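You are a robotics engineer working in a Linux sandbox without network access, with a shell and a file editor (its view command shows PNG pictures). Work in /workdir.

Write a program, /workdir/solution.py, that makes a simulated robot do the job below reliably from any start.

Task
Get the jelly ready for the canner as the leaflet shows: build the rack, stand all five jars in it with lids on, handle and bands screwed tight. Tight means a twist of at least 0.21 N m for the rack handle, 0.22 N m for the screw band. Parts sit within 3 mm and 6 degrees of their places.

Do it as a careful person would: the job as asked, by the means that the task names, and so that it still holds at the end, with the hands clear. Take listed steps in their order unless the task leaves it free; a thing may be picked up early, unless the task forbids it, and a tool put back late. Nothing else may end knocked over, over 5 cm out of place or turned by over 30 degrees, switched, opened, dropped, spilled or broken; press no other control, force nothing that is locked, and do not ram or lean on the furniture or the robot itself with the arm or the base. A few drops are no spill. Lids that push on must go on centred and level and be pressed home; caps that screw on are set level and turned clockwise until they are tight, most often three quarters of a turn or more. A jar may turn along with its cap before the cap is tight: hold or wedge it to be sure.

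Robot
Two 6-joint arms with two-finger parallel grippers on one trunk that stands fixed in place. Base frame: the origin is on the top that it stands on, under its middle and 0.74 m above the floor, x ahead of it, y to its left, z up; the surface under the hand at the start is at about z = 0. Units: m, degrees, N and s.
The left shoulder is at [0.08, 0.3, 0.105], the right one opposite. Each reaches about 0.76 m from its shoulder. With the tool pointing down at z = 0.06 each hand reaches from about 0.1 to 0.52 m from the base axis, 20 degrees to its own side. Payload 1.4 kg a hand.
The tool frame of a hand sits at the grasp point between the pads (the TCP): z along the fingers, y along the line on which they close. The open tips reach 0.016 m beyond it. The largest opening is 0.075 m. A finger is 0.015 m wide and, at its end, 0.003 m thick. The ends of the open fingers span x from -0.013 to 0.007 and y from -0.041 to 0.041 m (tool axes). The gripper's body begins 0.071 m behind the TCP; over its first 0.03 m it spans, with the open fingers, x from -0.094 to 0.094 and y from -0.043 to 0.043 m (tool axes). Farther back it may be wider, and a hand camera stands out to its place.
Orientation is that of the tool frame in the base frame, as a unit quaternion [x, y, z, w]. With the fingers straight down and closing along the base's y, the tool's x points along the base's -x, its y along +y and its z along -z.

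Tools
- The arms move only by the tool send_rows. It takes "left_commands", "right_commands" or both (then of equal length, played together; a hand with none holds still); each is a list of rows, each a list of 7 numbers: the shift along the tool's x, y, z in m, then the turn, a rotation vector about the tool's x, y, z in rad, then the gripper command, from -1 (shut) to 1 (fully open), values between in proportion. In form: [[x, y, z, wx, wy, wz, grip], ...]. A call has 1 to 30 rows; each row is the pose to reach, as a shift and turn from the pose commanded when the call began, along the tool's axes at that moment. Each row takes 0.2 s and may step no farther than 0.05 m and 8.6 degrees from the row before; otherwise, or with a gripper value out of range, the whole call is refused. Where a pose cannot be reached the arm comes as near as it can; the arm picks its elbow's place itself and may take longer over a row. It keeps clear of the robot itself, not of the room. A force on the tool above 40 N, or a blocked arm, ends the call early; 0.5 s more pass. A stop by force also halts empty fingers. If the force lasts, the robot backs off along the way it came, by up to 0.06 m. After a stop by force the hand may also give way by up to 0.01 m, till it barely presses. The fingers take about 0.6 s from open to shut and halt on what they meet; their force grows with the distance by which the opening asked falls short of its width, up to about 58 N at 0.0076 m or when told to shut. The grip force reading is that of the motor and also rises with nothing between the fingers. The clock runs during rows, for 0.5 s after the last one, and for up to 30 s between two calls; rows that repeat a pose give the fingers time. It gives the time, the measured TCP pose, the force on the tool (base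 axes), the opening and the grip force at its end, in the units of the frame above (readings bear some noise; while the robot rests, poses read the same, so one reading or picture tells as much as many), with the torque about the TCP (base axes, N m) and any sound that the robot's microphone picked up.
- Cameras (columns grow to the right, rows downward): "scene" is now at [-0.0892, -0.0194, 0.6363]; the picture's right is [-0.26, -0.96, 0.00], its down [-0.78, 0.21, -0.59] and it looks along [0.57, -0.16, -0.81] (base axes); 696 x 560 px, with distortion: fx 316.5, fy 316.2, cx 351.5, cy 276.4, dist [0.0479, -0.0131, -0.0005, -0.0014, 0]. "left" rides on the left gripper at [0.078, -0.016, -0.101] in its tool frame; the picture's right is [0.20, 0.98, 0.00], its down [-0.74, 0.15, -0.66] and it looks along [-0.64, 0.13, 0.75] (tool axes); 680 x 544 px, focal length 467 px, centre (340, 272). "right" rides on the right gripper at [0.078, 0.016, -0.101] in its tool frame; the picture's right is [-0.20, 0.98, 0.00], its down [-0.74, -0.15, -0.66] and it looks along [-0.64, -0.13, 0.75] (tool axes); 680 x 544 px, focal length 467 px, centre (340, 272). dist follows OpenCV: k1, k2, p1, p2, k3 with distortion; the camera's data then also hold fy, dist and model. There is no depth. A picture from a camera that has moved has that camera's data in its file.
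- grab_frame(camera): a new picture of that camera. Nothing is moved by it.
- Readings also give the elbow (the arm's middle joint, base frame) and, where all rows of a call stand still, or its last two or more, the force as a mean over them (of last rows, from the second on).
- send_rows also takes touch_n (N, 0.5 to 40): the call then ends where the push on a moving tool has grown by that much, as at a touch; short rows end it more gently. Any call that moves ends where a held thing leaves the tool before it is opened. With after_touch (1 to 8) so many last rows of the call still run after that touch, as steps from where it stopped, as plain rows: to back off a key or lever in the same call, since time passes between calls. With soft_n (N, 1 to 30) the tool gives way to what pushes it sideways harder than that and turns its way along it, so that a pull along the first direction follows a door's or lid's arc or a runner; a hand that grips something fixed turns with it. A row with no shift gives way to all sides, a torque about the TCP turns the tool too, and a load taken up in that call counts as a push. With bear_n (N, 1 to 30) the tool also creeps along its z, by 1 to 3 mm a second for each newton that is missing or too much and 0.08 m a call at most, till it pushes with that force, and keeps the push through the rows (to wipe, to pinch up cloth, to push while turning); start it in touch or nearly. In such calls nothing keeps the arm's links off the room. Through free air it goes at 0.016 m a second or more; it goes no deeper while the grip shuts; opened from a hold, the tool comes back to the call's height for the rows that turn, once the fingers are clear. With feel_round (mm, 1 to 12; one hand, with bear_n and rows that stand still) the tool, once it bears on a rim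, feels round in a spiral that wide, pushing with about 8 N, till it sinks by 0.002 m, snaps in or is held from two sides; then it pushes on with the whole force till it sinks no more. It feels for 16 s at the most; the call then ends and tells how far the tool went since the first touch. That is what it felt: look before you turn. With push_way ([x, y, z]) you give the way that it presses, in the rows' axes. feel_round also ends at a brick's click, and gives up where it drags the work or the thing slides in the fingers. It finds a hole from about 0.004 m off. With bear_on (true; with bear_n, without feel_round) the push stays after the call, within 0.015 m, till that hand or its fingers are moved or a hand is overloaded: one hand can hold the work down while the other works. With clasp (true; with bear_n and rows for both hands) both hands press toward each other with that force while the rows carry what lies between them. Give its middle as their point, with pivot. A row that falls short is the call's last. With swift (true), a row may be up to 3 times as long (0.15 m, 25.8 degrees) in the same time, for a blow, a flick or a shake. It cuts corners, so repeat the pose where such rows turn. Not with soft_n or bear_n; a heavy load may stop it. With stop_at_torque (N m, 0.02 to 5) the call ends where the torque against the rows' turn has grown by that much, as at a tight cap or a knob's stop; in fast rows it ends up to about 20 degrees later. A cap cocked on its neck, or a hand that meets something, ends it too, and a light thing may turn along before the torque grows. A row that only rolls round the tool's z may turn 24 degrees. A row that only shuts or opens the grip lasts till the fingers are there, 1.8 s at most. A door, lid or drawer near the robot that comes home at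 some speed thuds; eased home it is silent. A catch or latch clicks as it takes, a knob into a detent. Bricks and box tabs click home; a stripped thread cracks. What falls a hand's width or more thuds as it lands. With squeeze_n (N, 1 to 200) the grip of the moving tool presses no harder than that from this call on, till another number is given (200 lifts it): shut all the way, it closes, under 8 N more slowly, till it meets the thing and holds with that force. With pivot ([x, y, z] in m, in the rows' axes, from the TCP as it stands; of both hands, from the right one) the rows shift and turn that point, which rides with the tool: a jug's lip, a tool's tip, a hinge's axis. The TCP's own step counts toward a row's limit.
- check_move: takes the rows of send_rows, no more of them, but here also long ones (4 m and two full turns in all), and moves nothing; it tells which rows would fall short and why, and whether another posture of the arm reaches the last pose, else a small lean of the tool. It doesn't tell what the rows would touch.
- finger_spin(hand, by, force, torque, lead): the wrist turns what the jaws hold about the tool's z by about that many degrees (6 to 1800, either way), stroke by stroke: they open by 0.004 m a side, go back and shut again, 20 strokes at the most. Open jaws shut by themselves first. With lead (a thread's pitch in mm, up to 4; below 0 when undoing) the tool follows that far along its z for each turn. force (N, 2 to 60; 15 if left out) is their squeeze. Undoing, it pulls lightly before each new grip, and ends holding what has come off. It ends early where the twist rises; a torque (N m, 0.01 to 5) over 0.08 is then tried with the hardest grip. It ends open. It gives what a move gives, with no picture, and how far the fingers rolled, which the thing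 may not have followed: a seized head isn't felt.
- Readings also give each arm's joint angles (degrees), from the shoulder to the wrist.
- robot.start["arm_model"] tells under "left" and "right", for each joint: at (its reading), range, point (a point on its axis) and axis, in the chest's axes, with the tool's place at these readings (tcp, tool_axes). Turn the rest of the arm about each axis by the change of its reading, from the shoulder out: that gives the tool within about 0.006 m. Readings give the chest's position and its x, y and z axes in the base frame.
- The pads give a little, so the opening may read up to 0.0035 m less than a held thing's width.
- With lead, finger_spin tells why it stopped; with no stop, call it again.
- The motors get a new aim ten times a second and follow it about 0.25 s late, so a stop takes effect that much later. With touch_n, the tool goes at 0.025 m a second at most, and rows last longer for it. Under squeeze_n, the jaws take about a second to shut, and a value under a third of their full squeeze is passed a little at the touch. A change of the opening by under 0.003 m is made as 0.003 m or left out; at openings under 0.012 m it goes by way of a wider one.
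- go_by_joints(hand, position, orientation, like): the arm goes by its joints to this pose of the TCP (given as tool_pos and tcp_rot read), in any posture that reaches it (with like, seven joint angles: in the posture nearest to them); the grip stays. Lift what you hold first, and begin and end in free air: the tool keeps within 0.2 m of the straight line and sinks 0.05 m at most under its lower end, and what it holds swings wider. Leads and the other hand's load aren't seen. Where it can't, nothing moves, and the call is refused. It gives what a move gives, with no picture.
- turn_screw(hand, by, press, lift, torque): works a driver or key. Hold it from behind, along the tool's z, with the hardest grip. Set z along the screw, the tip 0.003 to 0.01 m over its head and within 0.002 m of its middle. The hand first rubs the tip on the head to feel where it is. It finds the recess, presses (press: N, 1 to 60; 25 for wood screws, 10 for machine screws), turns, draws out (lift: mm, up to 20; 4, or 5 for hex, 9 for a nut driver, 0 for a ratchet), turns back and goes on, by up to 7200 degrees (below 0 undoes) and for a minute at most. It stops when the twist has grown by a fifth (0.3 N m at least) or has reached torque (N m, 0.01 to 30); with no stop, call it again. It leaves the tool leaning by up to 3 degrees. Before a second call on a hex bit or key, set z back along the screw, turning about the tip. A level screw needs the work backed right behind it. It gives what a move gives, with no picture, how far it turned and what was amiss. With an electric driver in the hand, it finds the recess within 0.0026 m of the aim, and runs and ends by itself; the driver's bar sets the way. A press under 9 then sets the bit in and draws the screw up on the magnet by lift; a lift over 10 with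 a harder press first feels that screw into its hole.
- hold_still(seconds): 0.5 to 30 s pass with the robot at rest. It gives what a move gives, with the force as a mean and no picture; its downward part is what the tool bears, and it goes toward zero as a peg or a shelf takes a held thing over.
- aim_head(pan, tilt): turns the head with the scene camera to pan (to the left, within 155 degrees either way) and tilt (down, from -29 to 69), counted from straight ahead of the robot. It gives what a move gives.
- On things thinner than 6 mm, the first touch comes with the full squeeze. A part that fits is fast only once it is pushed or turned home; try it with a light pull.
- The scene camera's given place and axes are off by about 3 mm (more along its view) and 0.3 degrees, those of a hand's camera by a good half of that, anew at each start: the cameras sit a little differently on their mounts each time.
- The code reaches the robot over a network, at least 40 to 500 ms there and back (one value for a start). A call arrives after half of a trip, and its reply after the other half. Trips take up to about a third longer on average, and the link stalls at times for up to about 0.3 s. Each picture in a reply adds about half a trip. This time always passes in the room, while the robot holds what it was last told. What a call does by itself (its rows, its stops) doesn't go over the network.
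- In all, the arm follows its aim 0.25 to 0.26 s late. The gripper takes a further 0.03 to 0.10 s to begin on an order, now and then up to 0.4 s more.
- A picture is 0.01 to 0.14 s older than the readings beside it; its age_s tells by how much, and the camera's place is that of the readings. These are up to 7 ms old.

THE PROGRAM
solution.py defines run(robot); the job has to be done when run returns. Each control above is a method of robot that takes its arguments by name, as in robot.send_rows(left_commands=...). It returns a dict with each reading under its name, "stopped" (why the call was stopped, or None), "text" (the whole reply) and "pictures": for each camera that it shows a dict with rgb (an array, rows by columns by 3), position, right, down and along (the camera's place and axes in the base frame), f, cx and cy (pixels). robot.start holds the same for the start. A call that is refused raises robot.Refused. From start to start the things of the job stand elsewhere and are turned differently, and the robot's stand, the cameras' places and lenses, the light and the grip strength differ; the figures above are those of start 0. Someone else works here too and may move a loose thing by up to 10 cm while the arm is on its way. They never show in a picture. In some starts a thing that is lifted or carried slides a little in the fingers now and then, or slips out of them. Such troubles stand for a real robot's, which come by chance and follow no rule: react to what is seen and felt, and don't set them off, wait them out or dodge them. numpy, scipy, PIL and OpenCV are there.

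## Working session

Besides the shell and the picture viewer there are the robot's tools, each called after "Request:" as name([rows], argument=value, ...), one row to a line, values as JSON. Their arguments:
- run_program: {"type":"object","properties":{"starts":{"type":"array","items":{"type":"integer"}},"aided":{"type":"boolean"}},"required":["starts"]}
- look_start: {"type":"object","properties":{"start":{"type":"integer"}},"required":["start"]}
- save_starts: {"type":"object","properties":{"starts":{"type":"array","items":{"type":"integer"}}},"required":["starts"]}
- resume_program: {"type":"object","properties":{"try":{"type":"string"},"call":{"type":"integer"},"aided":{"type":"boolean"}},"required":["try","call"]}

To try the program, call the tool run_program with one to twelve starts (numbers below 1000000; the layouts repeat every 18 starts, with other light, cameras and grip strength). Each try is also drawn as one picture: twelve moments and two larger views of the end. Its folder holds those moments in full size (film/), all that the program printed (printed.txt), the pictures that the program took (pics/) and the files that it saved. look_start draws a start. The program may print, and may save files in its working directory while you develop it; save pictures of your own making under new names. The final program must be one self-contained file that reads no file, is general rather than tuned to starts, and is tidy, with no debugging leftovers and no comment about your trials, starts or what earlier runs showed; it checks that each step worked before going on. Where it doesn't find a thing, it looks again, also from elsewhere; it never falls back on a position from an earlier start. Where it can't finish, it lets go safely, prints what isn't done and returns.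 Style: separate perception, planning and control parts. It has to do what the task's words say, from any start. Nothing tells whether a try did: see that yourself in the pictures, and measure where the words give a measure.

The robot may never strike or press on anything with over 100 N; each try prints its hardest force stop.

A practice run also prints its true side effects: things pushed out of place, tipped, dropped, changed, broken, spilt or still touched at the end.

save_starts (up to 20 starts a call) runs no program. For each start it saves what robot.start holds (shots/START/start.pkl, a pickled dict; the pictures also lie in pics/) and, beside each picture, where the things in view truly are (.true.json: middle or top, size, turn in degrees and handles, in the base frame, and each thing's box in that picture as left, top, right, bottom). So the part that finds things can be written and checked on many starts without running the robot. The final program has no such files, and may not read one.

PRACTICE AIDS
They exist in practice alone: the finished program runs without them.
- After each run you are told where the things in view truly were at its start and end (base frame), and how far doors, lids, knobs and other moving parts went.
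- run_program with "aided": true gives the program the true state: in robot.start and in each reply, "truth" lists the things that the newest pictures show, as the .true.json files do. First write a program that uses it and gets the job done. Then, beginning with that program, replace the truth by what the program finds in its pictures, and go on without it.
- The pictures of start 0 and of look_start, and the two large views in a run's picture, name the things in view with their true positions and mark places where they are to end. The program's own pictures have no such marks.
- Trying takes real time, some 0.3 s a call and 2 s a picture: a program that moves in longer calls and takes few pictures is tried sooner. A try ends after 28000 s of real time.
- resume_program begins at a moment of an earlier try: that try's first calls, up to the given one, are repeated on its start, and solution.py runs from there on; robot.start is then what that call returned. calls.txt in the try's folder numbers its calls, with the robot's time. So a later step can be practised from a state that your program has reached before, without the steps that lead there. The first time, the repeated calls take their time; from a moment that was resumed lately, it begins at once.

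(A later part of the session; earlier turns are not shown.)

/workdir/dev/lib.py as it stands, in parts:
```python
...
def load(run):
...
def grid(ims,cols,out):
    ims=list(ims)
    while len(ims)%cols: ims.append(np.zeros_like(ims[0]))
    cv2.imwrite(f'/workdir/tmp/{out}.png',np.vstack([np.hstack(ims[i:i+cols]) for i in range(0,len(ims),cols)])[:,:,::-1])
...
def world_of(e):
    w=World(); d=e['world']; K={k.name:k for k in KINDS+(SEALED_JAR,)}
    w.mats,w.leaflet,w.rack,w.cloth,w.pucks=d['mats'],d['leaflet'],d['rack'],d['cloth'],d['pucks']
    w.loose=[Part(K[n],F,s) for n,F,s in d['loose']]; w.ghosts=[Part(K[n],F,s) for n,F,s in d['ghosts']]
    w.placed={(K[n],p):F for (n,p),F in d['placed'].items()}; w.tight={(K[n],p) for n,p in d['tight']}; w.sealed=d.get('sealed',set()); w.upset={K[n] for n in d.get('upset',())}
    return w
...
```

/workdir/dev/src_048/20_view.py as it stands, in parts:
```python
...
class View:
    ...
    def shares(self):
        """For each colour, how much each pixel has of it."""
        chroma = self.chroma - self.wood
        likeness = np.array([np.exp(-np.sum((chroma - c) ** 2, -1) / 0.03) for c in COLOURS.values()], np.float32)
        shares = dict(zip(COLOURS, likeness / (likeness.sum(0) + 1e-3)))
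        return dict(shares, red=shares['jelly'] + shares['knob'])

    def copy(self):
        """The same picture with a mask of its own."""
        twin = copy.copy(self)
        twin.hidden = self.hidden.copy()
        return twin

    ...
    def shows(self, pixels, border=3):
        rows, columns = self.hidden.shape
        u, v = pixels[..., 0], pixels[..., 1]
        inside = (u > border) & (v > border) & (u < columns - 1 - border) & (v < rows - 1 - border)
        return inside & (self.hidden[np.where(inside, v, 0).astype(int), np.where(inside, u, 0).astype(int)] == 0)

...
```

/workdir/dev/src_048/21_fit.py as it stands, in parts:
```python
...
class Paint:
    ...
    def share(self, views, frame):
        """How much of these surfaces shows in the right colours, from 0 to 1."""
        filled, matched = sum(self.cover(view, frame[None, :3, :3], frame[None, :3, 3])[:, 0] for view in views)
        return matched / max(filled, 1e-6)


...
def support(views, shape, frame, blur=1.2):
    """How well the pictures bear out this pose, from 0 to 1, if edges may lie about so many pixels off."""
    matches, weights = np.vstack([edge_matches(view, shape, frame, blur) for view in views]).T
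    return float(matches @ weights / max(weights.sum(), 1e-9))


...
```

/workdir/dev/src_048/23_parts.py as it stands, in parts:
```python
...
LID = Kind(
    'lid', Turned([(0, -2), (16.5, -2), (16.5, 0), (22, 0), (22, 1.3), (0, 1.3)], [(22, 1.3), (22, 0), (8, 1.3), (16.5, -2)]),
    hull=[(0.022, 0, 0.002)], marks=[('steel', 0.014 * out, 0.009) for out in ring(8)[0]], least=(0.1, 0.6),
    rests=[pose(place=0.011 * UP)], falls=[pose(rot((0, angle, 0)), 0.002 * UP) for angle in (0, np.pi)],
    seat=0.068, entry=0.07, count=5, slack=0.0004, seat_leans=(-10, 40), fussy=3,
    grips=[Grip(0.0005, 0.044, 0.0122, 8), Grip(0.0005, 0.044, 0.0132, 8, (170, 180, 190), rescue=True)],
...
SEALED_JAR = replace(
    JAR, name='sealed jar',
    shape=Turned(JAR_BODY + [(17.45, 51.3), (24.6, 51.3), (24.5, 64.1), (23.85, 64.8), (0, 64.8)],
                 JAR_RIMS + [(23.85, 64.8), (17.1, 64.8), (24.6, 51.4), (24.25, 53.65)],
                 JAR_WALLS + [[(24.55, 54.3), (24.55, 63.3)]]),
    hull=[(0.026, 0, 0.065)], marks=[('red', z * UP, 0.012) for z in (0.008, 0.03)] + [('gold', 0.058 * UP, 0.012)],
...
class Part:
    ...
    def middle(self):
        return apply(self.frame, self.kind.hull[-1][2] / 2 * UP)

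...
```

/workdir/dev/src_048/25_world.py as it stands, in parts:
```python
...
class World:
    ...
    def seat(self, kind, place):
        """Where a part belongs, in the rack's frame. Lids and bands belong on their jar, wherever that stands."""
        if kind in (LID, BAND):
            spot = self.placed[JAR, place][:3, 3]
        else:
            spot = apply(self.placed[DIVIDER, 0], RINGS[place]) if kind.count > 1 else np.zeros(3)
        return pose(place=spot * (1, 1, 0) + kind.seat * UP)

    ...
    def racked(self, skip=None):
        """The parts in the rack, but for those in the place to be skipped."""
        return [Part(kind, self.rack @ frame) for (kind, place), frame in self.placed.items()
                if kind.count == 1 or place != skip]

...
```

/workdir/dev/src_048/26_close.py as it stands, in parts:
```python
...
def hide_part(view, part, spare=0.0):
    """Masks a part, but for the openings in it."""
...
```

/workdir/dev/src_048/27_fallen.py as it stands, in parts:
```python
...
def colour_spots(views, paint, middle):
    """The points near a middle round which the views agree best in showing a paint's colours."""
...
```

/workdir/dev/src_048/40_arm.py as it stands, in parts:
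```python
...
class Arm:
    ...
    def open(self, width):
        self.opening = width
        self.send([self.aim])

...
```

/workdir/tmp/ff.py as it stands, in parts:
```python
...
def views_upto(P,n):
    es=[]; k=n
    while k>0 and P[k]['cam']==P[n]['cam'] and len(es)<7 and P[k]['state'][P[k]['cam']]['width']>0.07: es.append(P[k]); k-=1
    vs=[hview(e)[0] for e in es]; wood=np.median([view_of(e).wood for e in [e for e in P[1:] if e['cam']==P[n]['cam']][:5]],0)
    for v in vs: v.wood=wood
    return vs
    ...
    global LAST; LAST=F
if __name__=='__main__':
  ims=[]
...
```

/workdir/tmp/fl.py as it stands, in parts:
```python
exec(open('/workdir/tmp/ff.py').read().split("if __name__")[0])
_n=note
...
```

```bash
cd /workdir; cat > tmp/f1.py <<'E'
exec(open('/workdir/tmp/ff.py').read().split("if __name__")[0])
log,P=load('048_start146'); n=184
vs=views_upto(P,n); w=world_of(P[n]); print(len(vs),[ (p.kind.name,p.middle.round(3),p.sure) for p in w.loose], w.placed.keys(), w.sealed)
kind=SEALED_JAR
known = [part for part in w.loose + w.racked() if (part.kind.paint or kind is LID) and part.kind is not SEALED_JAR]
alike = [part for part in known if kind is LID or part.kind.paint.hues & kind.paint.hues]
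masked=[v.copy() for v in vs]
for v,o in itertools.product(masked,alike): hide_part(v,o,0.002)
print(colour_spots(masked,kind.paint,w.rack[:3,3]))
place=list(w.sealed)[0]; F=w.rack@w.seat(kind,place); print(F[:3,3])
ims=[]
for v in masked:
    im=v.rgb.copy(); yy,xx=np.mgrid[:im.shape[0],:im.shape[1]]; sh=v.shows(np.stack([xx,yy],-1).astype(float)); im[~sh]//=3
    s=sum(map(v.shares.get,kind.paint.patches)); 
    ims.append(cv2.resize(im,None,fx=.5,fy=.5)); ims.append(cv2.resize(np.repeat((np.clip(s,0,1)*255).astype(np.uint8)[...,None],3,2),(ims[-1].shape[1],ims[-1].shape[0])))
grid(ims,4,'o')
print(kind.paint.share(masked,F),support(masked,kind.shape,F,2))
E
python3 tmp/f1.py
```

```text
7 [('band', array([ 0.196, -0.343,  0.015]), False), ('band', array([0.145, 0.087, 0.007]), False), ('band', array([0.195, 0.173, 0.015]), False), ('band', array([ 0.178, -0.485,  0.015]), False), ('sealed jar', array([ 0.351, -0.063,  0.053]), True)] dict_keys([(Kind(name='spacer', shape=<__main__.Turned object at 0x7ff580565950>, hull=[(0.01, 0, 0.026)], marks=[('steel', array([0.   , 0.   , 0.007]), 0.005), ('steel', array([0.   , 0.   , 0.019]), 0.005)], least=(0.25, 0.45), rests=[array([[1., 0., 0., 0.],
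       [0., 1., 0., 0.],
       [0., 0., 1., 0.],
       [0., 0., 0., 1.]]), array([[ 0.   ,  0.   ,  1.   , -0.013],
       [ 0.   ,  1.   ,  0.   ,  0.   ],
       [-1.   ,  0.   ,  0.   ,  0.01 ],
       [ 0.   ,  0.   ,  0.   ,  1.   ]]), array([[ 0.   , -0.342,  0.94 , -0.012],
       [ 0.   ,  0.94 ,  0.342, -0.004],
       [-1.   ,  0.   ,  0.   ,  0.01 ],
       [ 0.   ,  0.   ,  0.   ,  1.   ]]), array([[ 0.   , -0.643,  0.766, -0.01 ],
       [ 0.   ,  0.766,  0.643, -0.008],
       [-1.   ,  0.   ,  0.   ,  0.01 ],
       [ 0.   ,  0.   ,  0.   ,  1.   ]]), array([[ 0.   , -0.866,  0.5  , -0.007],
       [ 0.   ,  0.5  ,  0.866, -0.011],
       [-1.   ,  0.   ,  0.   ,  0.01 ],
       [ 0.   ,  0.   ,  0.   ,  1.   ]]), array([[ 0.   , -0.985,  0.174, -0.002],
       [ 0.   ,  0.174,  0.985, -0.013],
       [-1.   ,  0.   ,  0.   ,  0.01 ],
       [ 0.   ,  0.   ,  0.   ,  1.   ]]), array([[-0.   , -0.985, -0.174,  0.002],
       [ 0.   , -0.174,  0.985, -0.013],
       [-1.   ,  0.   ,  0.   ,  0.01 ],
       [ 0.   ,  0.   ,  0.   ,  1.   ]]), array([[-0.   , -0.866, -0.5  ,  0.006],
       [ 0.   , -0.5  ,  0.866, -0.011],
       [-1.   ,  0.   ,  0.   ,  0.01 ],
       [ 0.   ,  0.   ,  0.   ,  1.   ]]), array([[-0.   , -0.643, -0.766,  0.01 ],
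       [ 0.   , -0.766,  0.643, -0.008],
       [-1.   ,  0.   ,  0.   ,  0.01 ],
       [ 0.   ,  0.   ,  0.   ,  1.   ]]), array([[-0.   , -0.342, -0.94 ,  0.012],
       [ 0.   , -0.94 ,  0.342, -0.004],
       [-1.   ,  0.   ,  0.   ,  0.01 ],
       [ 0.   ,  0.   ,  0.   ,  1.   ]])], seat=0.006, entry=0.053, grips=[Grip(height=0.019, width=0.02, depth=0.008, squeeze=20, leans=(-30, -20, -10, 0, 10, 20, 30, 40, -90, -75, -60, -52, -45, -38, 45, 52, 60, 75, 90), play=0.016, rescue=False)], count=1, paint=None, falls=(), slack=0.0003, folds=36, weight=0.1, tilt=1.0, seat_leans=(-30, 40), fussy=1.5), 0), (Kind(name='divider', shape=<__main__.Wheel object at 0x7ff580578980>, hull=[(0.097, 0, 0.0035), (0.013, 0, 0.014)], marks=[('steel', array([0.093, 0.011, 0.   ]), 0.002), ('steel', array([0.077, 0.027, 0.   ]), 0.002), ('steel', array([0.055, 0.027, 0.   ]), 0.002), ('steel', array([0.039, 0.011, 0.   ]), 0.002), ('steel', array([ 0.039, -0.011,  0.   ]), 0.002), ('steel', array([ 0.055, -0.027,  0.   ]), 0.002), ('steel', array([ 0.077, -0.027,  0.   ]), 0.002), ('steel', array([ 0.093, -0.011,  0.   ]), 0.002), ('steel', array([0.048, 0.074, 0.   ]), 0.002), ('steel', array([0.032, 0.09 , 0.   ]), 0.002), ('steel', array([0.009, 0.09 , 0.   ]), 0.002), ('steel', array([-0.007,  0.074,  0.   ]), 0.002), ('steel', array([-0.007,  0.051,  0.   ]), 0.002), ('steel', array([0.009, 0.035, 0.   ]), 0.002), ('steel', array([0.032, 0.035, 0.   ]), 0.002), ('steel', array([0.048, 0.051, 0.   ]), 0.002), ('steel', array([-0.026,  0.05 ,  0.   ]), 0.002), ('steel', array([-0.042,  0.066,  0.   ]), 0.002), ('steel', array([-0.065,  0.066,  0.   ]), 0.002), ('steel', array([-0.08,  0.05,  0.  ]), 0.002), ('steel', array([-0.08 ,  0.027,  0.   ]), 0.002), ('steel', array([-0.065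,  0.011,  0.   ]), 0.002), ('steel', array([-0.042,  0.011,  0.   ]), 0.002), ('steel', array([-0.026,  0.027,  0.   ]), 0.002), ('steel', array([-0.026, -0.027,  0.   ]), 0.002), ('steel', array([-0.042, -0.011,  0.   ]), 0.002), ('steel', array([-0.065, -0.011,  0.   ]), 0.002), ('steel', array([-0.08 , -0.027,  0.   ]), 0.002), ('steel', array([-0.08, -0.05,  0.  ]), 0.002), ('steel', array([-0.065, -0.066,  0.   ]), 0.002), ('steel', array([-0.042, -0.066,  0.   ]), 0.002), ('steel', array([-0.026, -0.05 ,  0.   ]), 0.002), ('steel', array([ 0.048, -0.051,  0.   ]), 0.002), ('steel', array([ 0.032, -0.035,  0.   ]), 0.002), ('steel', array([ 0.009, -0.035,  0.   ]), 0.002), ('steel', array([-0.007, -0.051,  0.   ]), 0.002), ('steel', array([-0.007, -0.074,  0.   ]), 0.002), ('steel', array([ 0.009, -0.09 ,  0.   ]), 0.002), ('steel', array([ 0.032, -0.09 ,  0.   ]), 0.002), ('steel', array([ 0.048, -0.074,  0.   ]), 0.002)], least=(0.025, 0.42), rests=[array([[1., 0., 0., 0.],
       [0., 1., 0., 0.],
       [0., 0., 1., 0.],
       [0., 0., 0., 1.]]), array([[ 0.998, -0.07 ,  0.   ,  0.   ],
       [ 0.07 ,  0.998,  0.   ,  0.   ],
       [ 0.   ,  0.   ,  1.   ,  0.   ],
       [ 0.   ,  0.   ,  0.   ,  1.   ]]), array([[ 0.99 , -0.139,  0.   ,  0.   ],
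       [ 0.139,  0.99 ,  0.   ,  0.   ],
       [ 0.   ,  0.   ,  1.   ,  0.   ],
       [ 0.   ,  0.   ,  0.   ,  1.   ]]), array([[ 0.978, -0.208,  0.   ,  0.   ],
       [ 0.208,  0.978,  0.   ,  0.   ],
       [ 0.   ,  0.   ,  1.   ,  0.   ],
       [ 0.   ,  0.   ,  0.   ,  1.   ]]), array([[ 0.961, -0.276,  0.   ,  0.   ],
       [ 0.276,  0.961,  0.   ,  0.   ],
       [ 0.   ,  0.   ,  1.   ,  0.   ],
       [ 0.   ,  0.   ,  0.   ,  1.   ]]), array([[ 0.94 , -0.342,  0.   ,  0.   ],
       [ 0.342,  0.94 ,  0.   ,  0.   ],
       [ 0.   ,  0.   ,  1.   ,  0.   ],
       [ 0.   ,  0.   ,  0.   ,  1.   ]]), array([[ 0.914, -0.407,  0.   ,  0.   ],
       [ 0.407,  0.914,  0.   ,  0.   ],
       [ 0.   ,  0.   ,  1.   ,  0.   ],
       [ 0.   ,  0.   ,  0.   ,  1.   ]]), array([[ 0.883, -0.469,  0.   ,  0.   ],
       [ 0.469,  0.883,  0.   ,  0.   ],
       [ 0.   ,  0.   ,  1.   ,  0.   ],
       [ 0.   ,  0.   ,  0.   ,  1.   ]]), array([[ 0.848, -0.53 ,  0.   ,  0.   ],
       [ 0.53 ,  0.848,  0.   ,  0.   ],
       [ 0.   ,  0.   ,  1.   ,  0.   ],
       [ 0.   ,  0.   ,  0.   ,  1.   ]]), array([[ 0.809, -0.588,  0.   ,  0.   ],
       [ 0.588,  0.809,  0.   ,  0.   ],
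       [ 0.   ,  0.   ,  1.   ,  0.   ],
       [ 0.   ,  0.   ,  0.   ,  1.   ]]), array([[ 0.766, -0.643,  0.   ,  0.   ],
       [ 0.643,  0.766,  0.   ,  0.   ],
       [ 0.   ,  0.   ,  1.   ,  0.   ],
       [ 0.   ,  0.   ,  0.   ,  1.   ]]), array([[ 0.719, -0.695,  0.   ,  0.   ],
       [ 0.695,  0.719,  0.   ,  0.   ],
       [ 0.   ,  0.   ,  1.   ,  0.   ],
       [ 0.   ,  0.   ,  0.   ,  1.   ]]), array([[ 0.669, -0.743,  0.   ,  0.   ],
       [ 0.743,  0.669,  0.   ,  0.   ],
       [ 0.   ,  0.   ,  1.   ,  0.   ],
       [ 0.   ,  0.   ,  0.   ,  1.   ]]), array([[ 0.616, -0.788,  0.   ,  0.   ],
       [ 0.788,  0.616,  0.   ,  0.   ],
       [ 0.   ,  0.   ,  1.   ,  0.   ],
       [ 0.   ,  0.   ,  0.   ,  1.   ]]), array([[ 0.559, -0.829,  0.   ,  0.   ],
       [ 0.829,  0.559,  0.   ,  0.   ],
       [ 0.   ,  0.   ,  1.   ,  0.   ],
       [ 0.   ,  0.   ,  0.   ,  1.   ]]), array([[ 0.5  , -0.866,  0.   ,  0.   ],
       [ 0.866,  0.5  ,  0.   ,  0.   ],
       [ 0.   ,  0.   ,  1.   ,  0.   ],
       [ 0.   ,  0.   ,  0.   ,  1.   ]]), array([[ 0.438, -0.899,  0.   ,  0.   ],
       [ 0.899,  0.438,  0.   ,  0.   ],
       [ 0.   ,  0.   ,  1.   ,  0.   ],
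       [ 0.   ,  0.   ,  0.   ,  1.   ]]), array([[ 0.375, -0.927,  0.   ,  0.   ],
       [ 0.927,  0.375,  0.   ,  0.   ],
       [ 0.   ,  0.   ,  1.   ,  0.   ],
       [ 0.   ,  0.   ,  0.   ,  1.   ]])], seat=0.032, entry=0.053, grips=[Grip(height=0.009, width=0.025, depth=0.0115, squeeze=40, leans=(-30, -20, -10, 0, 10, 20, 30, 40), play=0.016, rescue=False)], count=1, paint=None, falls=(), slack=0.0003, folds=5, weight=0.5, tilt=1.0, seat_leans=(-30, 40), fussy=1.5), 0), (Kind(name='handle', shape=<__main__.Wheel object at 0x7ff580566210>, hull=[(0.009, 0, 0.086), (0.016, 0.086, 0.112)], marks=[('knob', array([0.   , 0.   , 0.099]), 0.008), ('steel', array([0.   , 0.   , 0.005]), 0.003), ('steel', array([0.   , 0.   , 0.019]), 0.003), ('steel', array([0.   , 0.   , 0.033]), 0.003), ('steel', array([0.   , 0.   , 0.047]), 0.003), ('steel', array([0.   , 0.   , 0.061]), 0.003), ('steel', array([0.   , 0.   , 0.075]), 0.003)], least=(0.08, 0.52), rests=[array([[1., 0., 0., 0.],
       [0., 1., 0., 0.],
       [0., 0., 1., 0.],
       [0., 0., 0., 1.]]), array([[ 0.078,  0.   ,  0.997, -0.099],
       [ 0.   ,  1.   ,  0.   ,  0.   ],
       [-0.997,  0.   ,  0.078,  0.009],
       [ 0.   ,  0.   ,  0.   ,  1.   ]]), array([[ 0.077, -0.105,  0.991, -0.098],
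       [ 0.008,  0.995,  0.104, -0.01 ],
       [-0.997,  0.   ,  0.078,  0.009],
       [ 0.   ,  0.   ,  0.   ,  1.   ]]), array([[ 0.076, -0.208,  0.975, -0.097],
       [ 0.016,  0.978,  0.207, -0.021],
       [-0.997,  0.   ,  0.078,  0.009],
       [ 0.   ,  0.   ,  0.   ,  1.   ]]), array([[ 0.074, -0.309,  0.948, -0.094],
       [ 0.024,  0.951,  0.308, -0.03 ],
       [-0.997,  0.   ,  0.078,  0.009],
       [ 0.   ,  0.   ,  0.   ,  1.   ]]), array([[ 0.071, -0.407,  0.911, -0.09 ],
       [ 0.032,  0.914,  0.405, -0.04 ],
       [-0.997,  0.   ,  0.078,  0.009],
       [ 0.   ,  0.   ,  0.   ,  1.   ]]), array([[ 0.067, -0.5  ,  0.863, -0.085],
       [ 0.039,  0.866,  0.498, -0.049],
       [-0.997,  0.   ,  0.078,  0.009],
       [ 0.   ,  0.   ,  0.   ,  1.   ]]), array([[ 0.063, -0.588,  0.807, -0.08 ],
       [ 0.046,  0.809,  0.586, -0.058],
       [-0.997,  0.   ,  0.078,  0.009],
       [ 0.   ,  0.   ,  0.   ,  1.   ]]), array([[ 0.058, -0.669,  0.741, -0.073],
       [ 0.052,  0.743,  0.667, -0.066],
       [-0.997,  0.   ,  0.078,  0.009],
       [ 0.   ,  0.   ,  0.   ,  1.   ]]), array([[ 0.052, -0.743,  0.667, -0.066],
       [ 0.058,  0.669,  0.741, -0.073],
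       [-0.997,  0.   ,  0.078,  0.009],
       [ 0.   ,  0.   ,  0.   ,  1.   ]]), array([[ 0.046, -0.809,  0.586, -0.058],
       [ 0.063,  0.588,  0.807, -0.08 ],
       [-0.997,  0.   ,  0.078,  0.009],
       [ 0.   ,  0.   ,  0.   ,  1.   ]]), array([[ 0.039, -0.866,  0.498, -0.049],
       [ 0.067,  0.5  ,  0.863, -0.085],
       [-0.997,  0.   ,  0.078,  0.009],
       [ 0.   ,  0.   ,  0.   ,  1.   ]]), array([[ 0.032, -0.914,  0.405, -0.04 ],
       [ 0.071,  0.407,  0.911, -0.09 ],
       [-0.997,  0.   ,  0.078,  0.009],
       [ 0.   ,  0.   ,  0.   ,  1.   ]]), array([[ 0.024, -0.951,  0.308, -0.03 ],
       [ 0.074,  0.309,  0.948, -0.094],
       [-0.997,  0.   ,  0.078,  0.009],
       [ 0.   ,  0.   ,  0.   ,  1.   ]]), array([[ 0.016, -0.978,  0.207, -0.021],
       [ 0.076,  0.208,  0.975, -0.097],
       [-0.997,  0.   ,  0.078,  0.009],
       [ 0.   ,  0.   ,  0.   ,  1.   ]]), array([[ 0.008, -0.995,  0.104, -0.01 ],
       [ 0.077,  0.105,  0.991, -0.098],
       [-0.997,  0.   ,  0.078,  0.009],
       [ 0.   ,  0.   ,  0.   ,  1.   ]]), array([[ 0.   , -1.   ,  0.   , -0.   ],
       [ 0.078,  0.   ,  0.997, -0.099],
       [-0.997,  0.   ,  0.078,  0.009],
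       [ 0.   ,  0.   ,  0.   ,  1.   ]]), array([[-0.008, -0.995, -0.104,  0.01 ],
       [ 0.077, -0.105,  0.991, -0.098],
       [-0.997,  0.   ,  0.078,  0.009],
       [ 0.   ,  0.   ,  0.   ,  1.   ]]), array([[-0.016, -0.978, -0.207,  0.021],
       [ 0.076, -0.208,  0.975, -0.097],
       [-0.997,  0.   ,  0.078,  0.009],
       [ 0.   ,  0.   ,  0.   ,  1.   ]]), array([[-0.024, -0.951, -0.308,  0.03 ],
       [ 0.074, -0.309,  0.948, -0.094],
       [-0.997,  0.   ,  0.078,  0.009],
       [ 0.   ,  0.   ,  0.   ,  1.   ]]), array([[-0.032, -0.914, -0.405,  0.04 ],
       [ 0.071, -0.407,  0.911, -0.09 ],
       [-0.997,  0.   ,  0.078,  0.009],
       [ 0.   ,  0.   ,  0.   ,  1.   ]]), array([[-0.039, -0.866, -0.498,  0.049],
       [ 0.067, -0.5  ,  0.863, -0.085],
       [-0.997,  0.   ,  0.078,  0.009],
       [ 0.   ,  0.   ,  0.   ,  1.   ]]), array([[-0.046, -0.809, -0.586,  0.058],
       [ 0.063, -0.588,  0.807, -0.08 ],
       [-0.997,  0.   ,  0.078,  0.009],
       [ 0.   ,  0.   ,  0.   ,  1.   ]]), array([[-0.052, -0.743, -0.667,  0.066],
       [ 0.058, -0.669,  0.741, -0.073],
       [-0.997,  0.   ,  0.078,  0.009],
       [ 0.   ,  0.   ,  0.   ,  1.   ]]), array([[-0.058, -0.669, -0.741,  0.073],
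       [ 0.052, -0.743,  0.667, -0.066],
       [-0.997,  0.   ,  0.078,  0.009],
       [ 0.   ,  0.   ,  0.   ,  1.   ]]), array([[-0.063, -0.588, -0.807,  0.08 ],
       [ 0.046, -0.809,  0.586, -0.058],
       [-0.997,  0.   ,  0.078,  0.009],
       [ 0.   ,  0.   ,  0.   ,  1.   ]]), array([[-0.067, -0.5  , -0.863,  0.085],
       [ 0.039, -0.866,  0.498, -0.049],
       [-0.997,  0.   ,  0.078,  0.009],
       [ 0.   ,  0.   ,  0.   ,  1.   ]]), array([[-0.071, -0.407, -0.911,  0.09 ],
       [ 0.032, -0.914,  0.405, -0.04 ],
       [-0.997,  0.   ,  0.078,  0.009],
       [ 0.   ,  0.   ,  0.   ,  1.   ]]), array([[-0.074, -0.309, -0.948,  0.094],
       [ 0.024, -0.951,  0.308, -0.03 ],
       [-0.997,  0.   ,  0.078,  0.009],
       [ 0.   ,  0.   ,  0.   ,  1.   ]]), array([[-0.076, -0.208, -0.975,  0.097],
       [ 0.016, -0.978,  0.207, -0.021],
       [-0.997,  0.   ,  0.078,  0.009],
       [ 0.   ,  0.   ,  0.   ,  1.   ]]), array([[-0.077, -0.105, -0.991,  0.098],
       [ 0.008, -0.995,  0.104, -0.01 ],
       [-0.997,  0.   ,  0.078,  0.009],
       [ 0.   ,  0.   ,  0.   ,  1.   ]]), array([[-0.078, -0.   , -0.997,  0.099],
       [ 0.   , -1.   ,  0.   , -0.   ],
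       [-0.997,  0.   ,  0.078,  0.009],
       [ 0.   ,  0.   ,  0.   ,  1.   ]]), array([[-0.077,  0.105, -0.991,  0.098],
       [-0.008, -0.995, -0.104,  0.01 ],
       [-0.997,  0.   ,  0.078,  0.009],
       [ 0.   ,  0.   ,  0.   ,  1.   ]]), array([[-0.076,  0.208, -0.975,  0.097],
       [-0.016, -0.978, -0.207,  0.021],
       [-0.997,  0.   ,  0.078,  0.009],
       [ 0.   ,  0.   ,  0.   ,  1.   ]]), array([[-0.074,  0.309, -0.948,  0.094],
       [-0.024, -0.951, -0.308,  0.03 ],
       [-0.997,  0.   ,  0.078,  0.009],
       [ 0.   ,  0.   ,  0.   ,  1.   ]]), array([[-0.071,  0.407, -0.911,  0.09 ],
       [-0.032, -0.914, -0.405,  0.04 ],
       [-0.997,  0.   ,  0.078,  0.009],
       [ 0.   ,  0.   ,  0.   ,  1.   ]]), array([[-0.067,  0.5  , -0.863,  0.085],
       [-0.039, -0.866, -0.498,  0.049],
       [-0.997,  0.   ,  0.078,  0.009],
       [ 0.   ,  0.   ,  0.   ,  1.   ]]), array([[-0.063,  0.588, -0.807,  0.08 ],
       [-0.046, -0.809, -0.586,  0.058],
       [-0.997,  0.   ,  0.078,  0.009],
       [ 0.   ,  0.   ,  0.   ,  1.   ]]), array([[-0.058,  0.669, -0.741,  0.073],
       [-0.052, -0.743, -0.667,  0.066],
       [-0.997,  0.   ,  0.078,  0.009],
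       [ 0.   ,  0.   ,  0.   ,  1.   ]]), array([[-0.052,  0.743, -0.667,  0.066],
       [-0.058, -0.669, -0.741,  0.073],
       [-0.997,  0.   ,  0.078,  0.009],
       [ 0.   ,  0.   ,  0.   ,  1.   ]]), array([[-0.046,  0.809, -0.586,  0.058],
       [-0.063, -0.588, -0.807,  0.08 ],
       [-0.997,  0.   ,  0.078,  0.009],
       [ 0.   ,  0.   ,  0.   ,  1.   ]]), array([[-0.039,  0.866, -0.498,  0.049],
< truncated lines 209-366 >
...,
       [ 0.   ,  0.   ,  0.   ,  1.   ]]), array([[-0.   ,  0.985, -0.174,  0.005],
       [-0.   , -0.174, -0.985,  0.031],
       [-1.   ,  0.   ,  0.   ,  0.026],
       [ 0.   ,  0.   ,  0.   ,  1.   ]]), array([[ 0.   ,  0.985,  0.174, -0.005],
       [-0.   ,  0.174, -0.985,  0.031],
       [-1.   ,  0.   ,  0.   ,  0.026],
       [ 0.   ,  0.   ,  0.   ,  1.   ]]), array([[ 0.   ,  0.866,  0.5  , -0.016],
       [-0.   ,  0.5  , -0.866,  0.027],
       [-1.   ,  0.   ,  0.   ,  0.026],
       [ 0.   ,  0.   ,  0.   ,  1.   ]]), array([[ 0.   ,  0.643,  0.766, -0.024],
       [-0.   ,  0.766, -0.643,  0.02 ],
       [-1.   ,  0.   ,  0.   ,  0.026],
       [ 0.   ,  0.   ,  0.   ,  1.   ]]), array([[ 0.   ,  0.342,  0.94 , -0.029],
       [-0.   ,  0.94 , -0.342,  0.011],
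       [-1.   ,  0.   ,  0.   ,  0.026],
       [ 0.   ,  0.   ,  0.   ,  1.   ]])], slack=0.0007, folds=36, weight=1.3, tilt=0.2, seat_leans=(-30, 40), fussy=1.5), 1), (Kind(name='jar', shape=<__main__.Turned object at 0x7ff58051fbb0>, hull=[(0.026, 0, 0.047), (0.022, 0.047, 0.062)], marks=[('jelly', array([0.   , 0.   , 0.012]), 0.012), ('red', array([0.   , 0.   , 0.005]), 0.012), ('red', array([0.   , 0.   , 0.025]), 0.012), ('red', array([0.  , 0.  , 0.05]), 0.012)], least=(0.25, 0.25), rests=[array([[1., 0., 0., 0.],
       [0., 1., 0., 0.],
       [0., 0., 1., 0.],
       [0., 0., 0., 1.]])], seat=0.006, entry=0.036, grips=[Grip(height=0.055, width=0.042, depth=0.008, squeeze=25, leans=(-30, -20, -10, 0, 10, 20, 30, 40, -90, -75, -60, -52, -45, -38, 45, 52, 60, 75, 90), play=0.016, rescue=False), Grip(height=0.033, width=0.052, depth=0.008, squeeze=40, leans=(-30, -20, -10, 0, 10, 20, 30, 40, -90, -75, -60, -52, -45, -38, 45, 52, 60, 75, 90), play=0.014, rescue=True), Grip(height=0.018, width=0.052, depth=0.008, squeeze=40, leans=(-30, -20, -10, 0, 10, 20, 30, 40, -90, -75, -60, -52, -45, -38, 45, 52, 60, 75, 90), play=0.014, rescue=True)], count=5, paint=<__main__.Paint object at 0x7ff580566990>, falls=[array([[ 0.   ,  0.   ,  1.   , -0.031],
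       [ 0.   ,  1.   ,  0.   ,  0.   ],
       [-1.   ,  0.   ,  0.   ,  0.026],
       [ 0.   ,  0.   ,  0.   ,  1.   ]]), array([[ 0.   , -0.342,  0.94 , -0.029],
       [ 0.   ,  0.94 ,  0.342, -0.011],
       [-1.   ,  0.   ,  0.   ,  0.026],
       [ 0.   ,  0.   ,  0.   ,  1.   ]]), array([[ 0.   , -0.643,  0.766, -0.024],
       [ 0.   ,  0.766,  0.643, -0.02 ],
       [-1.   ,  0.   ,  0.   ,  0.026],
       [ 0.   ,  0.   ,  0.   ,  1.   ]]), array([[ 0.   , -0.866,  0.5  , -0.016],
       [ 0.   ,  0.5  ,  0.866, -0.027],
       [-1.   ,  0.   ,  0.   ,  0.026],
       [ 0.   ,  0.   ,  0.   ,  1.   ]]), array([[ 0.   , -0.985,  0.174, -0.005],
       [ 0.   ,  0.174,  0.985, -0.031],
       [-1.   ,  0.   ,  0.   ,  0.026],
       [ 0.   ,  0.   ,  0.   ,  1.   ]]), array([[-0.   , -0.985, -0.174,  0.005],
       [ 0.   , -0.174,  0.985, -0.031],
       [-1.   ,  0.   ,  0.   ,  0.026],
       [ 0.   ,  0.   ,  0.   ,  1.   ]]), array([[-0.   , -0.866, -0.5  ,  0.015],
       [ 0.   , -0.5  ,  0.866, -0.027],
       [-1.   ,  0.   ,  0.   ,  0.026],
       [ 0.   ,  0.   ,  0.   ,  1.   ]]), array([[-0.   , -0.643, -0.766,  0.024],
       [ 0.   , -0.766,  0.643, -0.02 ],
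       [-1.   ,  0.   ,  0.   ,  0.026],
       [ 0.   ,  0.   ,  0.   ,  1.   ]]), array([[-0.   , -0.342, -0.94 ,  0.029],
       [ 0.   , -0.94 ,  0.342, -0.011],
       [-1.   ,  0.   ,  0.   ,  0.026],
       [ 0.   ,  0.   ,  0.   ,  1.   ]]), array([[-0.   , -0.   , -1.   ,  0.031],
       [ 0.   , -1.   ,  0.   , -0.   ],
       [-1.   ,  0.   ,  0.   ,  0.026],
       [ 0.   ,  0.   ,  0.   ,  1.   ]]), array([[-0.   ,  0.342, -0.94 ,  0.029],
       [-0.   , -0.94 , -0.342,  0.011],
       [-1.   ,  0.   ,  0.   ,  0.026],
       [ 0.   ,  0.   ,  0.   ,  1.   ]]), array([[-0.   ,  0.643, -0.766,  0.024],
       [-0.   , -0.766, -0.643,  0.02 ],
       [-1.   ,  0.   ,  0.   ,  0.026],
       [ 0.   ,  0.   ,  0.   ,  1.   ]]), array([[-0.   ,  0.866, -0.5  ,  0.016],
       [-0.   , -0.5  , -0.866,  0.027],
       [-1.   ,  0.   ,  0.   ,  0.026],
       [ 0.   ,  0.   ,  0.   ,  1.   ]]), array([[-0.   ,  0.985, -0.174,  0.005],
       [-0.   , -0.174, -0.985,  0.031],
       [-1.   ,  0.   ,  0.   ,  0.026],
       [ 0.   ,  0.   ,  0.   ,  1.   ]]), array([[ 0.   ,  0.985,  0.174, -0.005],
       [-0.   ,  0.174, -0.985,  0.031],
       [-1.   ,  0.   ,  0.   ,  0.026],
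       [ 0.   ,  0.   ,  0.   ,  1.   ]]), array([[ 0.   ,  0.866,  0.5  , -0.016],
       [-0.   ,  0.5  , -0.866,  0.027],
       [-1.   ,  0.   ,  0.   ,  0.026],
       [ 0.   ,  0.   ,  0.   ,  1.   ]]), array([[ 0.   ,  0.643,  0.766, -0.024],
       [-0.   ,  0.766, -0.643,  0.02 ],
       [-1.   ,  0.   ,  0.   ,  0.026],
       [ 0.   ,  0.   ,  0.   ,  1.   ]]), array([[ 0.   ,  0.342,  0.94 , -0.029],
       [-0.   ,  0.94 , -0.342,  0.011],
       [-1.   ,  0.   ,  0.   ,  0.026],
       [ 0.   ,  0.   ,  0.   ,  1.   ]])], slack=0.0007, folds=36, weight=1.3, tilt=0.2, seat_leans=(-30, 40), fussy=1.5), 2), (Kind(name='jar', shape=<__main__.Turned object at 0x7ff58051fbb0>, hull=[(0.026, 0, 0.047), (0.022, 0.047, 0.062)], marks=[('jelly', array([0.   , 0.   , 0.012]), 0.012), ('red', array([0.   , 0.   , 0.005]), 0.012), ('red', array([0.   , 0.   , 0.025]), 0.012), ('red', array([0.  , 0.  , 0.05]), 0.012)], least=(0.25, 0.25), rests=[array([[1., 0., 0., 0.],
       [0., 1., 0., 0.],
       [0., 0., 1., 0.],
       [0., 0., 0., 1.]])], seat=0.006, entry=0.036, grips=[Grip(height=0.055, width=0.042, depth=0.008, squeeze=25, leans=(-30, -20, -10, 0, 10, 20, 30, 40, -90, -75, -60, -52, -45, -38, 45, 52, 60, 75, 90), play=0.016, rescue=False), Grip(height=0.033, width=0.052, depth=0.008, squeeze=40, leans=(-30, -20, -10, 0, 10, 20, 30, 40, -90, -75, -60, -52, -45, -38, 45, 52, 60, 75, 90), play=0.014, rescue=True), Grip(height=0.018, width=0.052, depth=0.008, squeeze=40, leans=(-30, -20, -10, 0, 10, 20, 30, 40, -90, -75, -60, -52, -45, -38, 45, 52, 60, 75, 90), play=0.014, rescue=True)], count=5, paint=<__main__.Paint object at 0x7ff580566990>, falls=[array([[ 0.   ,  0.   ,  1.   , -0.031],
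       [ 0.   ,  1.   ,  0.   ,  0.   ],
       [-1.   ,  0.   ,  0.   ,  0.026],
       [ 0.   ,  0.   ,  0.   ,  1.   ]]), array([[ 0.   , -0.342,  0.94 , -0.029],
       [ 0.   ,  0.94 ,  0.342, -0.011],
       [-1.   ,  0.   ,  0.   ,  0.026],
       [ 0.   ,  0.   ,  0.   ,  1.   ]]), array([[ 0.   , -0.643,  0.766, -0.024],
       [ 0.   ,  0.766,  0.643, -0.02 ],
       [-1.   ,  0.   ,  0.   ,  0.026],
       [ 0.   ,  0.   ,  0.   ,  1.   ]]), array([[ 0.   , -0.866,  0.5  , -0.016],
       [ 0.   ,  0.5  ,  0.866, -0.027],
       [-1.   ,  0.   ,  0.   ,  0.026],
       [ 0.   ,  0.   ,  0.   ,  1.   ]]), array([[ 0.   , -0.985,  0.174, -0.005],
       [ 0.   ,  0.174,  0.985, -0.031],
       [-1.   ,  0.   ,  0.   ,  0.026],
       [ 0.   ,  0.   ,  0.   ,  1.   ]]), array([[-0.   , -0.985, -0.174,  0.005],
       [ 0.   , -0.174,  0.985, -0.031],
       [-1.   ,  0.   ,  0.   ,  0.026],
       [ 0.   ,  0.   ,  0.   ,  1.   ]]), array([[-0.   , -0.866, -0.5  ,  0.015],
       [ 0.   , -0.5  ,  0.866, -0.027],
       [-1.   ,  0.   ,  0.   ,  0.026],
       [ 0.   ,  0.   ,  0.   ,  1.   ]]), array([[-0.   , -0.643, -0.766,  0.024],
       [ 0.   , -0.766,  0.643, -0.02 ],
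       [-1.   ,  0.   ,  0.   ,  0.026],
       [ 0.   ,  0.   ,  0.   ,  1.   ]]), array([[-0.   , -0.342, -0.94 ,  0.029],
       [ 0.   , -0.94 ,  0.342, -0.011],
       [-1.   ,  0.   ,  0.   ,  0.026],
       [ 0.   ,  0.   ,  0.   ,  1.   ]]), array([[-0.   , -0.   , -1.   ,  0.031],
       [ 0.   , -1.   ,  0.   , -0.   ],
       [-1.   ,  0.   ,  0.   ,  0.026],
       [ 0.   ,  0.   ,  0.   ,  1.   ]]), array([[-0.   ,  0.342, -0.94 ,  0.029],
       [-0.   , -0.94 , -0.342,  0.011],
       [-1.   ,  0.   ,  0.   ,  0.026],
       [ 0.   ,  0.   ,  0.   ,  1.   ]]), array([[-0.   ,  0.643, -0.766,  0.024],
       [-0.   , -0.766, -0.643,  0.02 ],
       [-1.   ,  0.   ,  0.   ,  0.026],
       [ 0.   ,  0.   ,  0.   ,  1.   ]]), array([[-0.   ,  0.866, -0.5  ,  0.016],
       [-0.   , -0.5  , -0.866,  0.027],
       [-1.   ,  0.   ,  0.   ,  0.026],
       [ 0.   ,  0.   ,  0.   ,  1.   ]]), array([[-0.   ,  0.985, -0.174,  0.005],
       [-0.   , -0.174, -0.985,  0.031],
       [-1.   ,  0.   ,  0.   ,  0.026],
       [ 0.   ,  0.   ,  0.   ,  1.   ]]), array([[ 0.   ,  0.985,  0.174, -0.005],
       [-0.   ,  0.174, -0.985,  0.031],
       [-1.   ,  0.   ,  0.   ,  0.026],
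       [ 0.   ,  0.   ,  0.   ,  1.   ]]), array([[ 0.   ,  0.866,  0.5  , -0.016],
       [-0.   ,  0.5  , -0.866,  0.027],
       [-1.   ,  0.   ,  0.   ,  0.026],
       [ 0.   ,  0.   ,  0.   ,  1.   ]]), array([[ 0.   ,  0.643,  0.766, -0.024],
       [-0.   ,  0.766, -0.643,  0.02 ],
       [-1.   ,  0.   ,  0.   ,  0.026],
       [ 0.   ,  0.   ,  0.   ,  1.   ]]), array([[ 0.   ,  0.342,  0.94 , -0.029],
       [-0.   ,  0.94 , -0.342,  0.011],
       [-1.   ,  0.   ,  0.   ,  0.026],
       [ 0.   ,  0.   ,  0.   ,  1.   ]])], slack=0.0007, folds=36, weight=1.3, tilt=0.2, seat_leans=(-30, 40), fussy=1.5), 3), (Kind(name='lid', shape=<__main__.Turned object at 0x7ff58060c510>, hull=[(0.022, 0, 0.002)], marks=[('steel', array([0.013, 0.005, 0.   ]), 0.009), ('steel', array([0.005, 0.013, 0.   ]), 0.009), ('steel', array([-0.005,  0.013,  0.   ]), 0.009), ('steel', array([-0.013,  0.005,  0.   ]), 0.009), ('steel', array([-0.013, -0.005,  0.   ]), 0.009), ('steel', array([-0.005, -0.013,  0.   ]), 0.009), ('steel', array([ 0.005, -0.013,  0.   ]), 0.009), ('steel', array([ 0.013, -0.005,  0.   ]), 0.009)], least=(0.1, 0.6), rests=[array([[1.   , 0.   , 0.   , 0.   ],
       [0.   , 1.   , 0.   , 0.   ],
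       [0.   , 0.   , 1.   , 0.011],
       [0.   , 0.   , 0.   , 1.   ]])], seat=0.068, entry=0.07, grips=[Grip(height=0.0005, width=0.044, depth=0.0122, squeeze=8, leans=(-30, -20, -10, 0, 10, 20, 30, 40), play=0.016, rescue=False), Grip(height=0.0005, width=0.044, depth=0.0132, squeeze=8, leans=(170, 180, 190), play=0.016, rescue=True)], count=5, paint=<__main__.Paint object at 0x7ff580566ad0>, falls=[array([[1.   , 0.   , 0.   , 0.   ],
       [0.   , 1.   , 0.   , 0.   ],
       [0.   , 0.   , 1.   , 0.002],
       [0.   , 0.   , 0.   , 1.   ]]), array([[-1.   ,  0.   ,  0.   ,  0.   ],
       [ 0.   ,  1.   ,  0.   ,  0.   ],
       [-0.   ,  0.   , -1.   ,  0.002],
       [ 0.   ,  0.   ,  0.   ,  1.   ]])], slack=0.0004, folds=36, weight=0.1, tilt=1.0, seat_leans=(-10, 40), fussy=3), 0), (Kind(name='lid', shape=<__main__.Turned object at 0x7ff58060c510>, hull=[(0.022, 0, 0.002)], marks=[('steel', array([0.013, 0.005, 0.   ]), 0.009), ('steel', array([0.005, 0.013, 0.   ]), 0.009), ('steel', array([-0.005,  0.013,  0.   ]), 0.009), ('steel', array([-0.013,  0.005,  0.   ]), 0.009), ('steel', array([-0.013, -0.005,  0.   ]), 0.009), ('steel', array([-0.005, -0.013,  0.   ]), 0.009), ('steel', array([ 0.005, -0.013,  0.   ]), 0.009), ('steel', array([ 0.013, -0.005,  0.   ]), 0.009)], least=(0.1, 0.6), rests=[array([[1.   , 0.   , 0.   , 0.   ],
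       [0.   , 1.   , 0.   , 0.   ],
       [0.   , 0.   , 1.   , 0.011],
       [0.   , 0.   , 0.   , 1.   ]])], seat=0.068, entry=0.07, grips=[Grip(height=0.0005, width=0.044, depth=0.0122, squeeze=8, leans=(-30, -20, -10, 0, 10, 20, 30, 40), play=0.016, rescue=False), Grip(height=0.0005, width=0.044, depth=0.0132, squeeze=8, leans=(170, 180, 190), play=0.016, rescue=True)], count=5, paint=<__main__.Paint object at 0x7ff580566ad0>, falls=[array([[1.   , 0.   , 0.   , 0.   ],
       [0.   , 1.   , 0.   , 0.   ],
       [0.   , 0.   , 1.   , 0.002],
       [0.   , 0.   , 0.   , 1.   ]]), array([[-1.   ,  0.   ,  0.   ,  0.   ],
       [ 0.   ,  1.   ,  0.   ,  0.   ],
       [-0.   ,  0.   , -1.   ,  0.002],
       [ 0.   ,  0.   ,  0.   ,  1.   ]])], slack=0.0004, folds=36, weight=0.1, tilt=1.0, seat_leans=(-10, 40), fussy=3), 3), (Kind(name='lid', shape=<__main__.Turned object at 0x7ff58060c510>, hull=[(0.022, 0, 0.002)], marks=[('steel', array([0.013, 0.005, 0.   ]), 0.009), ('steel', array([0.005, 0.013, 0.   ]), 0.009), ('steel', array([-0.005,  0.013,  0.   ]), 0.009), ('steel', array([-0.013,  0.005,  0.   ]), 0.009), ('steel', array([-0.013, -0.005,  0.   ]), 0.009), ('steel', array([-0.005, -0.013,  0.   ]), 0.009), ('steel', array([ 0.005, -0.013,  0.   ]), 0.009), ('steel', array([ 0.013, -0.005,  0.   ]), 0.009)], least=(0.1, 0.6), rests=[array([[1.   , 0.   , 0.   , 0.   ],
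       [0.   , 1.   , 0.   , 0.   ],
       [0.   , 0.   , 1.   , 0.011],
       [0.   , 0.   , 0.   , 1.   ]])], seat=0.068, entry=0.07, grips=[Grip(height=0.0005, width=0.044, depth=0.0122, squeeze=8, leans=(-30, -20, -10, 0, 10, 20, 30, 40), play=0.016, rescue=False), Grip(height=0.0005, width=0.044, depth=0.0132, squeeze=8, leans=(170, 180, 190), play=0.016, rescue=True)], count=5, paint=<__main__.Paint object at 0x7ff580566ad0>, falls=[array([[1.   , 0.   , 0.   , 0.   ],
       [0.   , 1.   , 0.   , 0.   ],
       [0.   , 0.   , 1.   , 0.002],
       [0.   , 0.   , 0.   , 1.   ]]), array([[-1.   ,  0.   ,  0.   ,  0.   ],
       [ 0.   ,  1.   ,  0.   ,  0.   ],
       [-0.   ,  0.   , -1.   ,  0.002],
       [ 0.   ,  0.   ,  0.   ,  1.   ]])], slack=0.0004, folds=36, weight=0.1, tilt=1.0, seat_leans=(-10, 40), fussy=3), 1), (Kind(name='lid', shape=<__main__.Turned object at 0x7ff58060c510>, hull=[(0.022, 0, 0.002)], marks=[('steel', array([0.013, 0.005, 0.   ]), 0.009), ('steel', array([0.005, 0.013, 0.   ]), 0.009), ('steel', array([-0.005,  0.013,  0.   ]), 0.009), ('steel', array([-0.013,  0.005,  0.   ]), 0.009), ('steel', array([-0.013, -0.005,  0.   ]), 0.009), ('steel', array([-0.005, -0.013,  0.   ]), 0.009), ('steel', array([ 0.005, -0.013,  0.   ]), 0.009), ('steel', array([ 0.013, -0.005,  0.   ]), 0.009)], least=(0.1, 0.6), rests=[array([[1.   , 0.   , 0.   , 0.   ],
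       [0.   , 1.   , 0.   , 0.   ],
       [0.   , 0.   , 1.   , 0.011],
       [0.   , 0.   , 0.   , 1.   ]])], seat=0.068, entry=0.07, grips=[Grip(height=0.0005, width=0.044, depth=0.0122, squeeze=8, leans=(-30, -20, -10, 0, 10, 20, 30, 40), play=0.016, rescue=False), Grip(height=0.0005, width=0.044, depth=0.0132, squeeze=8, leans=(170, 180, 190), play=0.016, rescue=True)], count=5, paint=<__main__.Paint object at 0x7ff580566ad0>, falls=[array([[1.   , 0.   , 0.   , 0.   ],
       [0.   , 1.   , 0.   , 0.   ],
       [0.   , 0.   , 1.   , 0.002],
       [0.   , 0.   , 0.   , 1.   ]]), array([[-1.   ,  0.   ,  0.   ,  0.   ],
       [ 0.   ,  1.   ,  0.   ,  0.   ],
       [-0.   ,  0.   , -1.   ,  0.002],
       [ 0.   ,  0.   ,  0.   ,  1.   ]])], slack=0.0004, folds=36, weight=0.1, tilt=1.0, seat_leans=(-10, 40), fussy=3), 2)]) {4}
[[ 0.346 -0.071  0.058]]
[ 0.351 -0.063  0.006]
0.43847967868892734 0.5052124116458486
```

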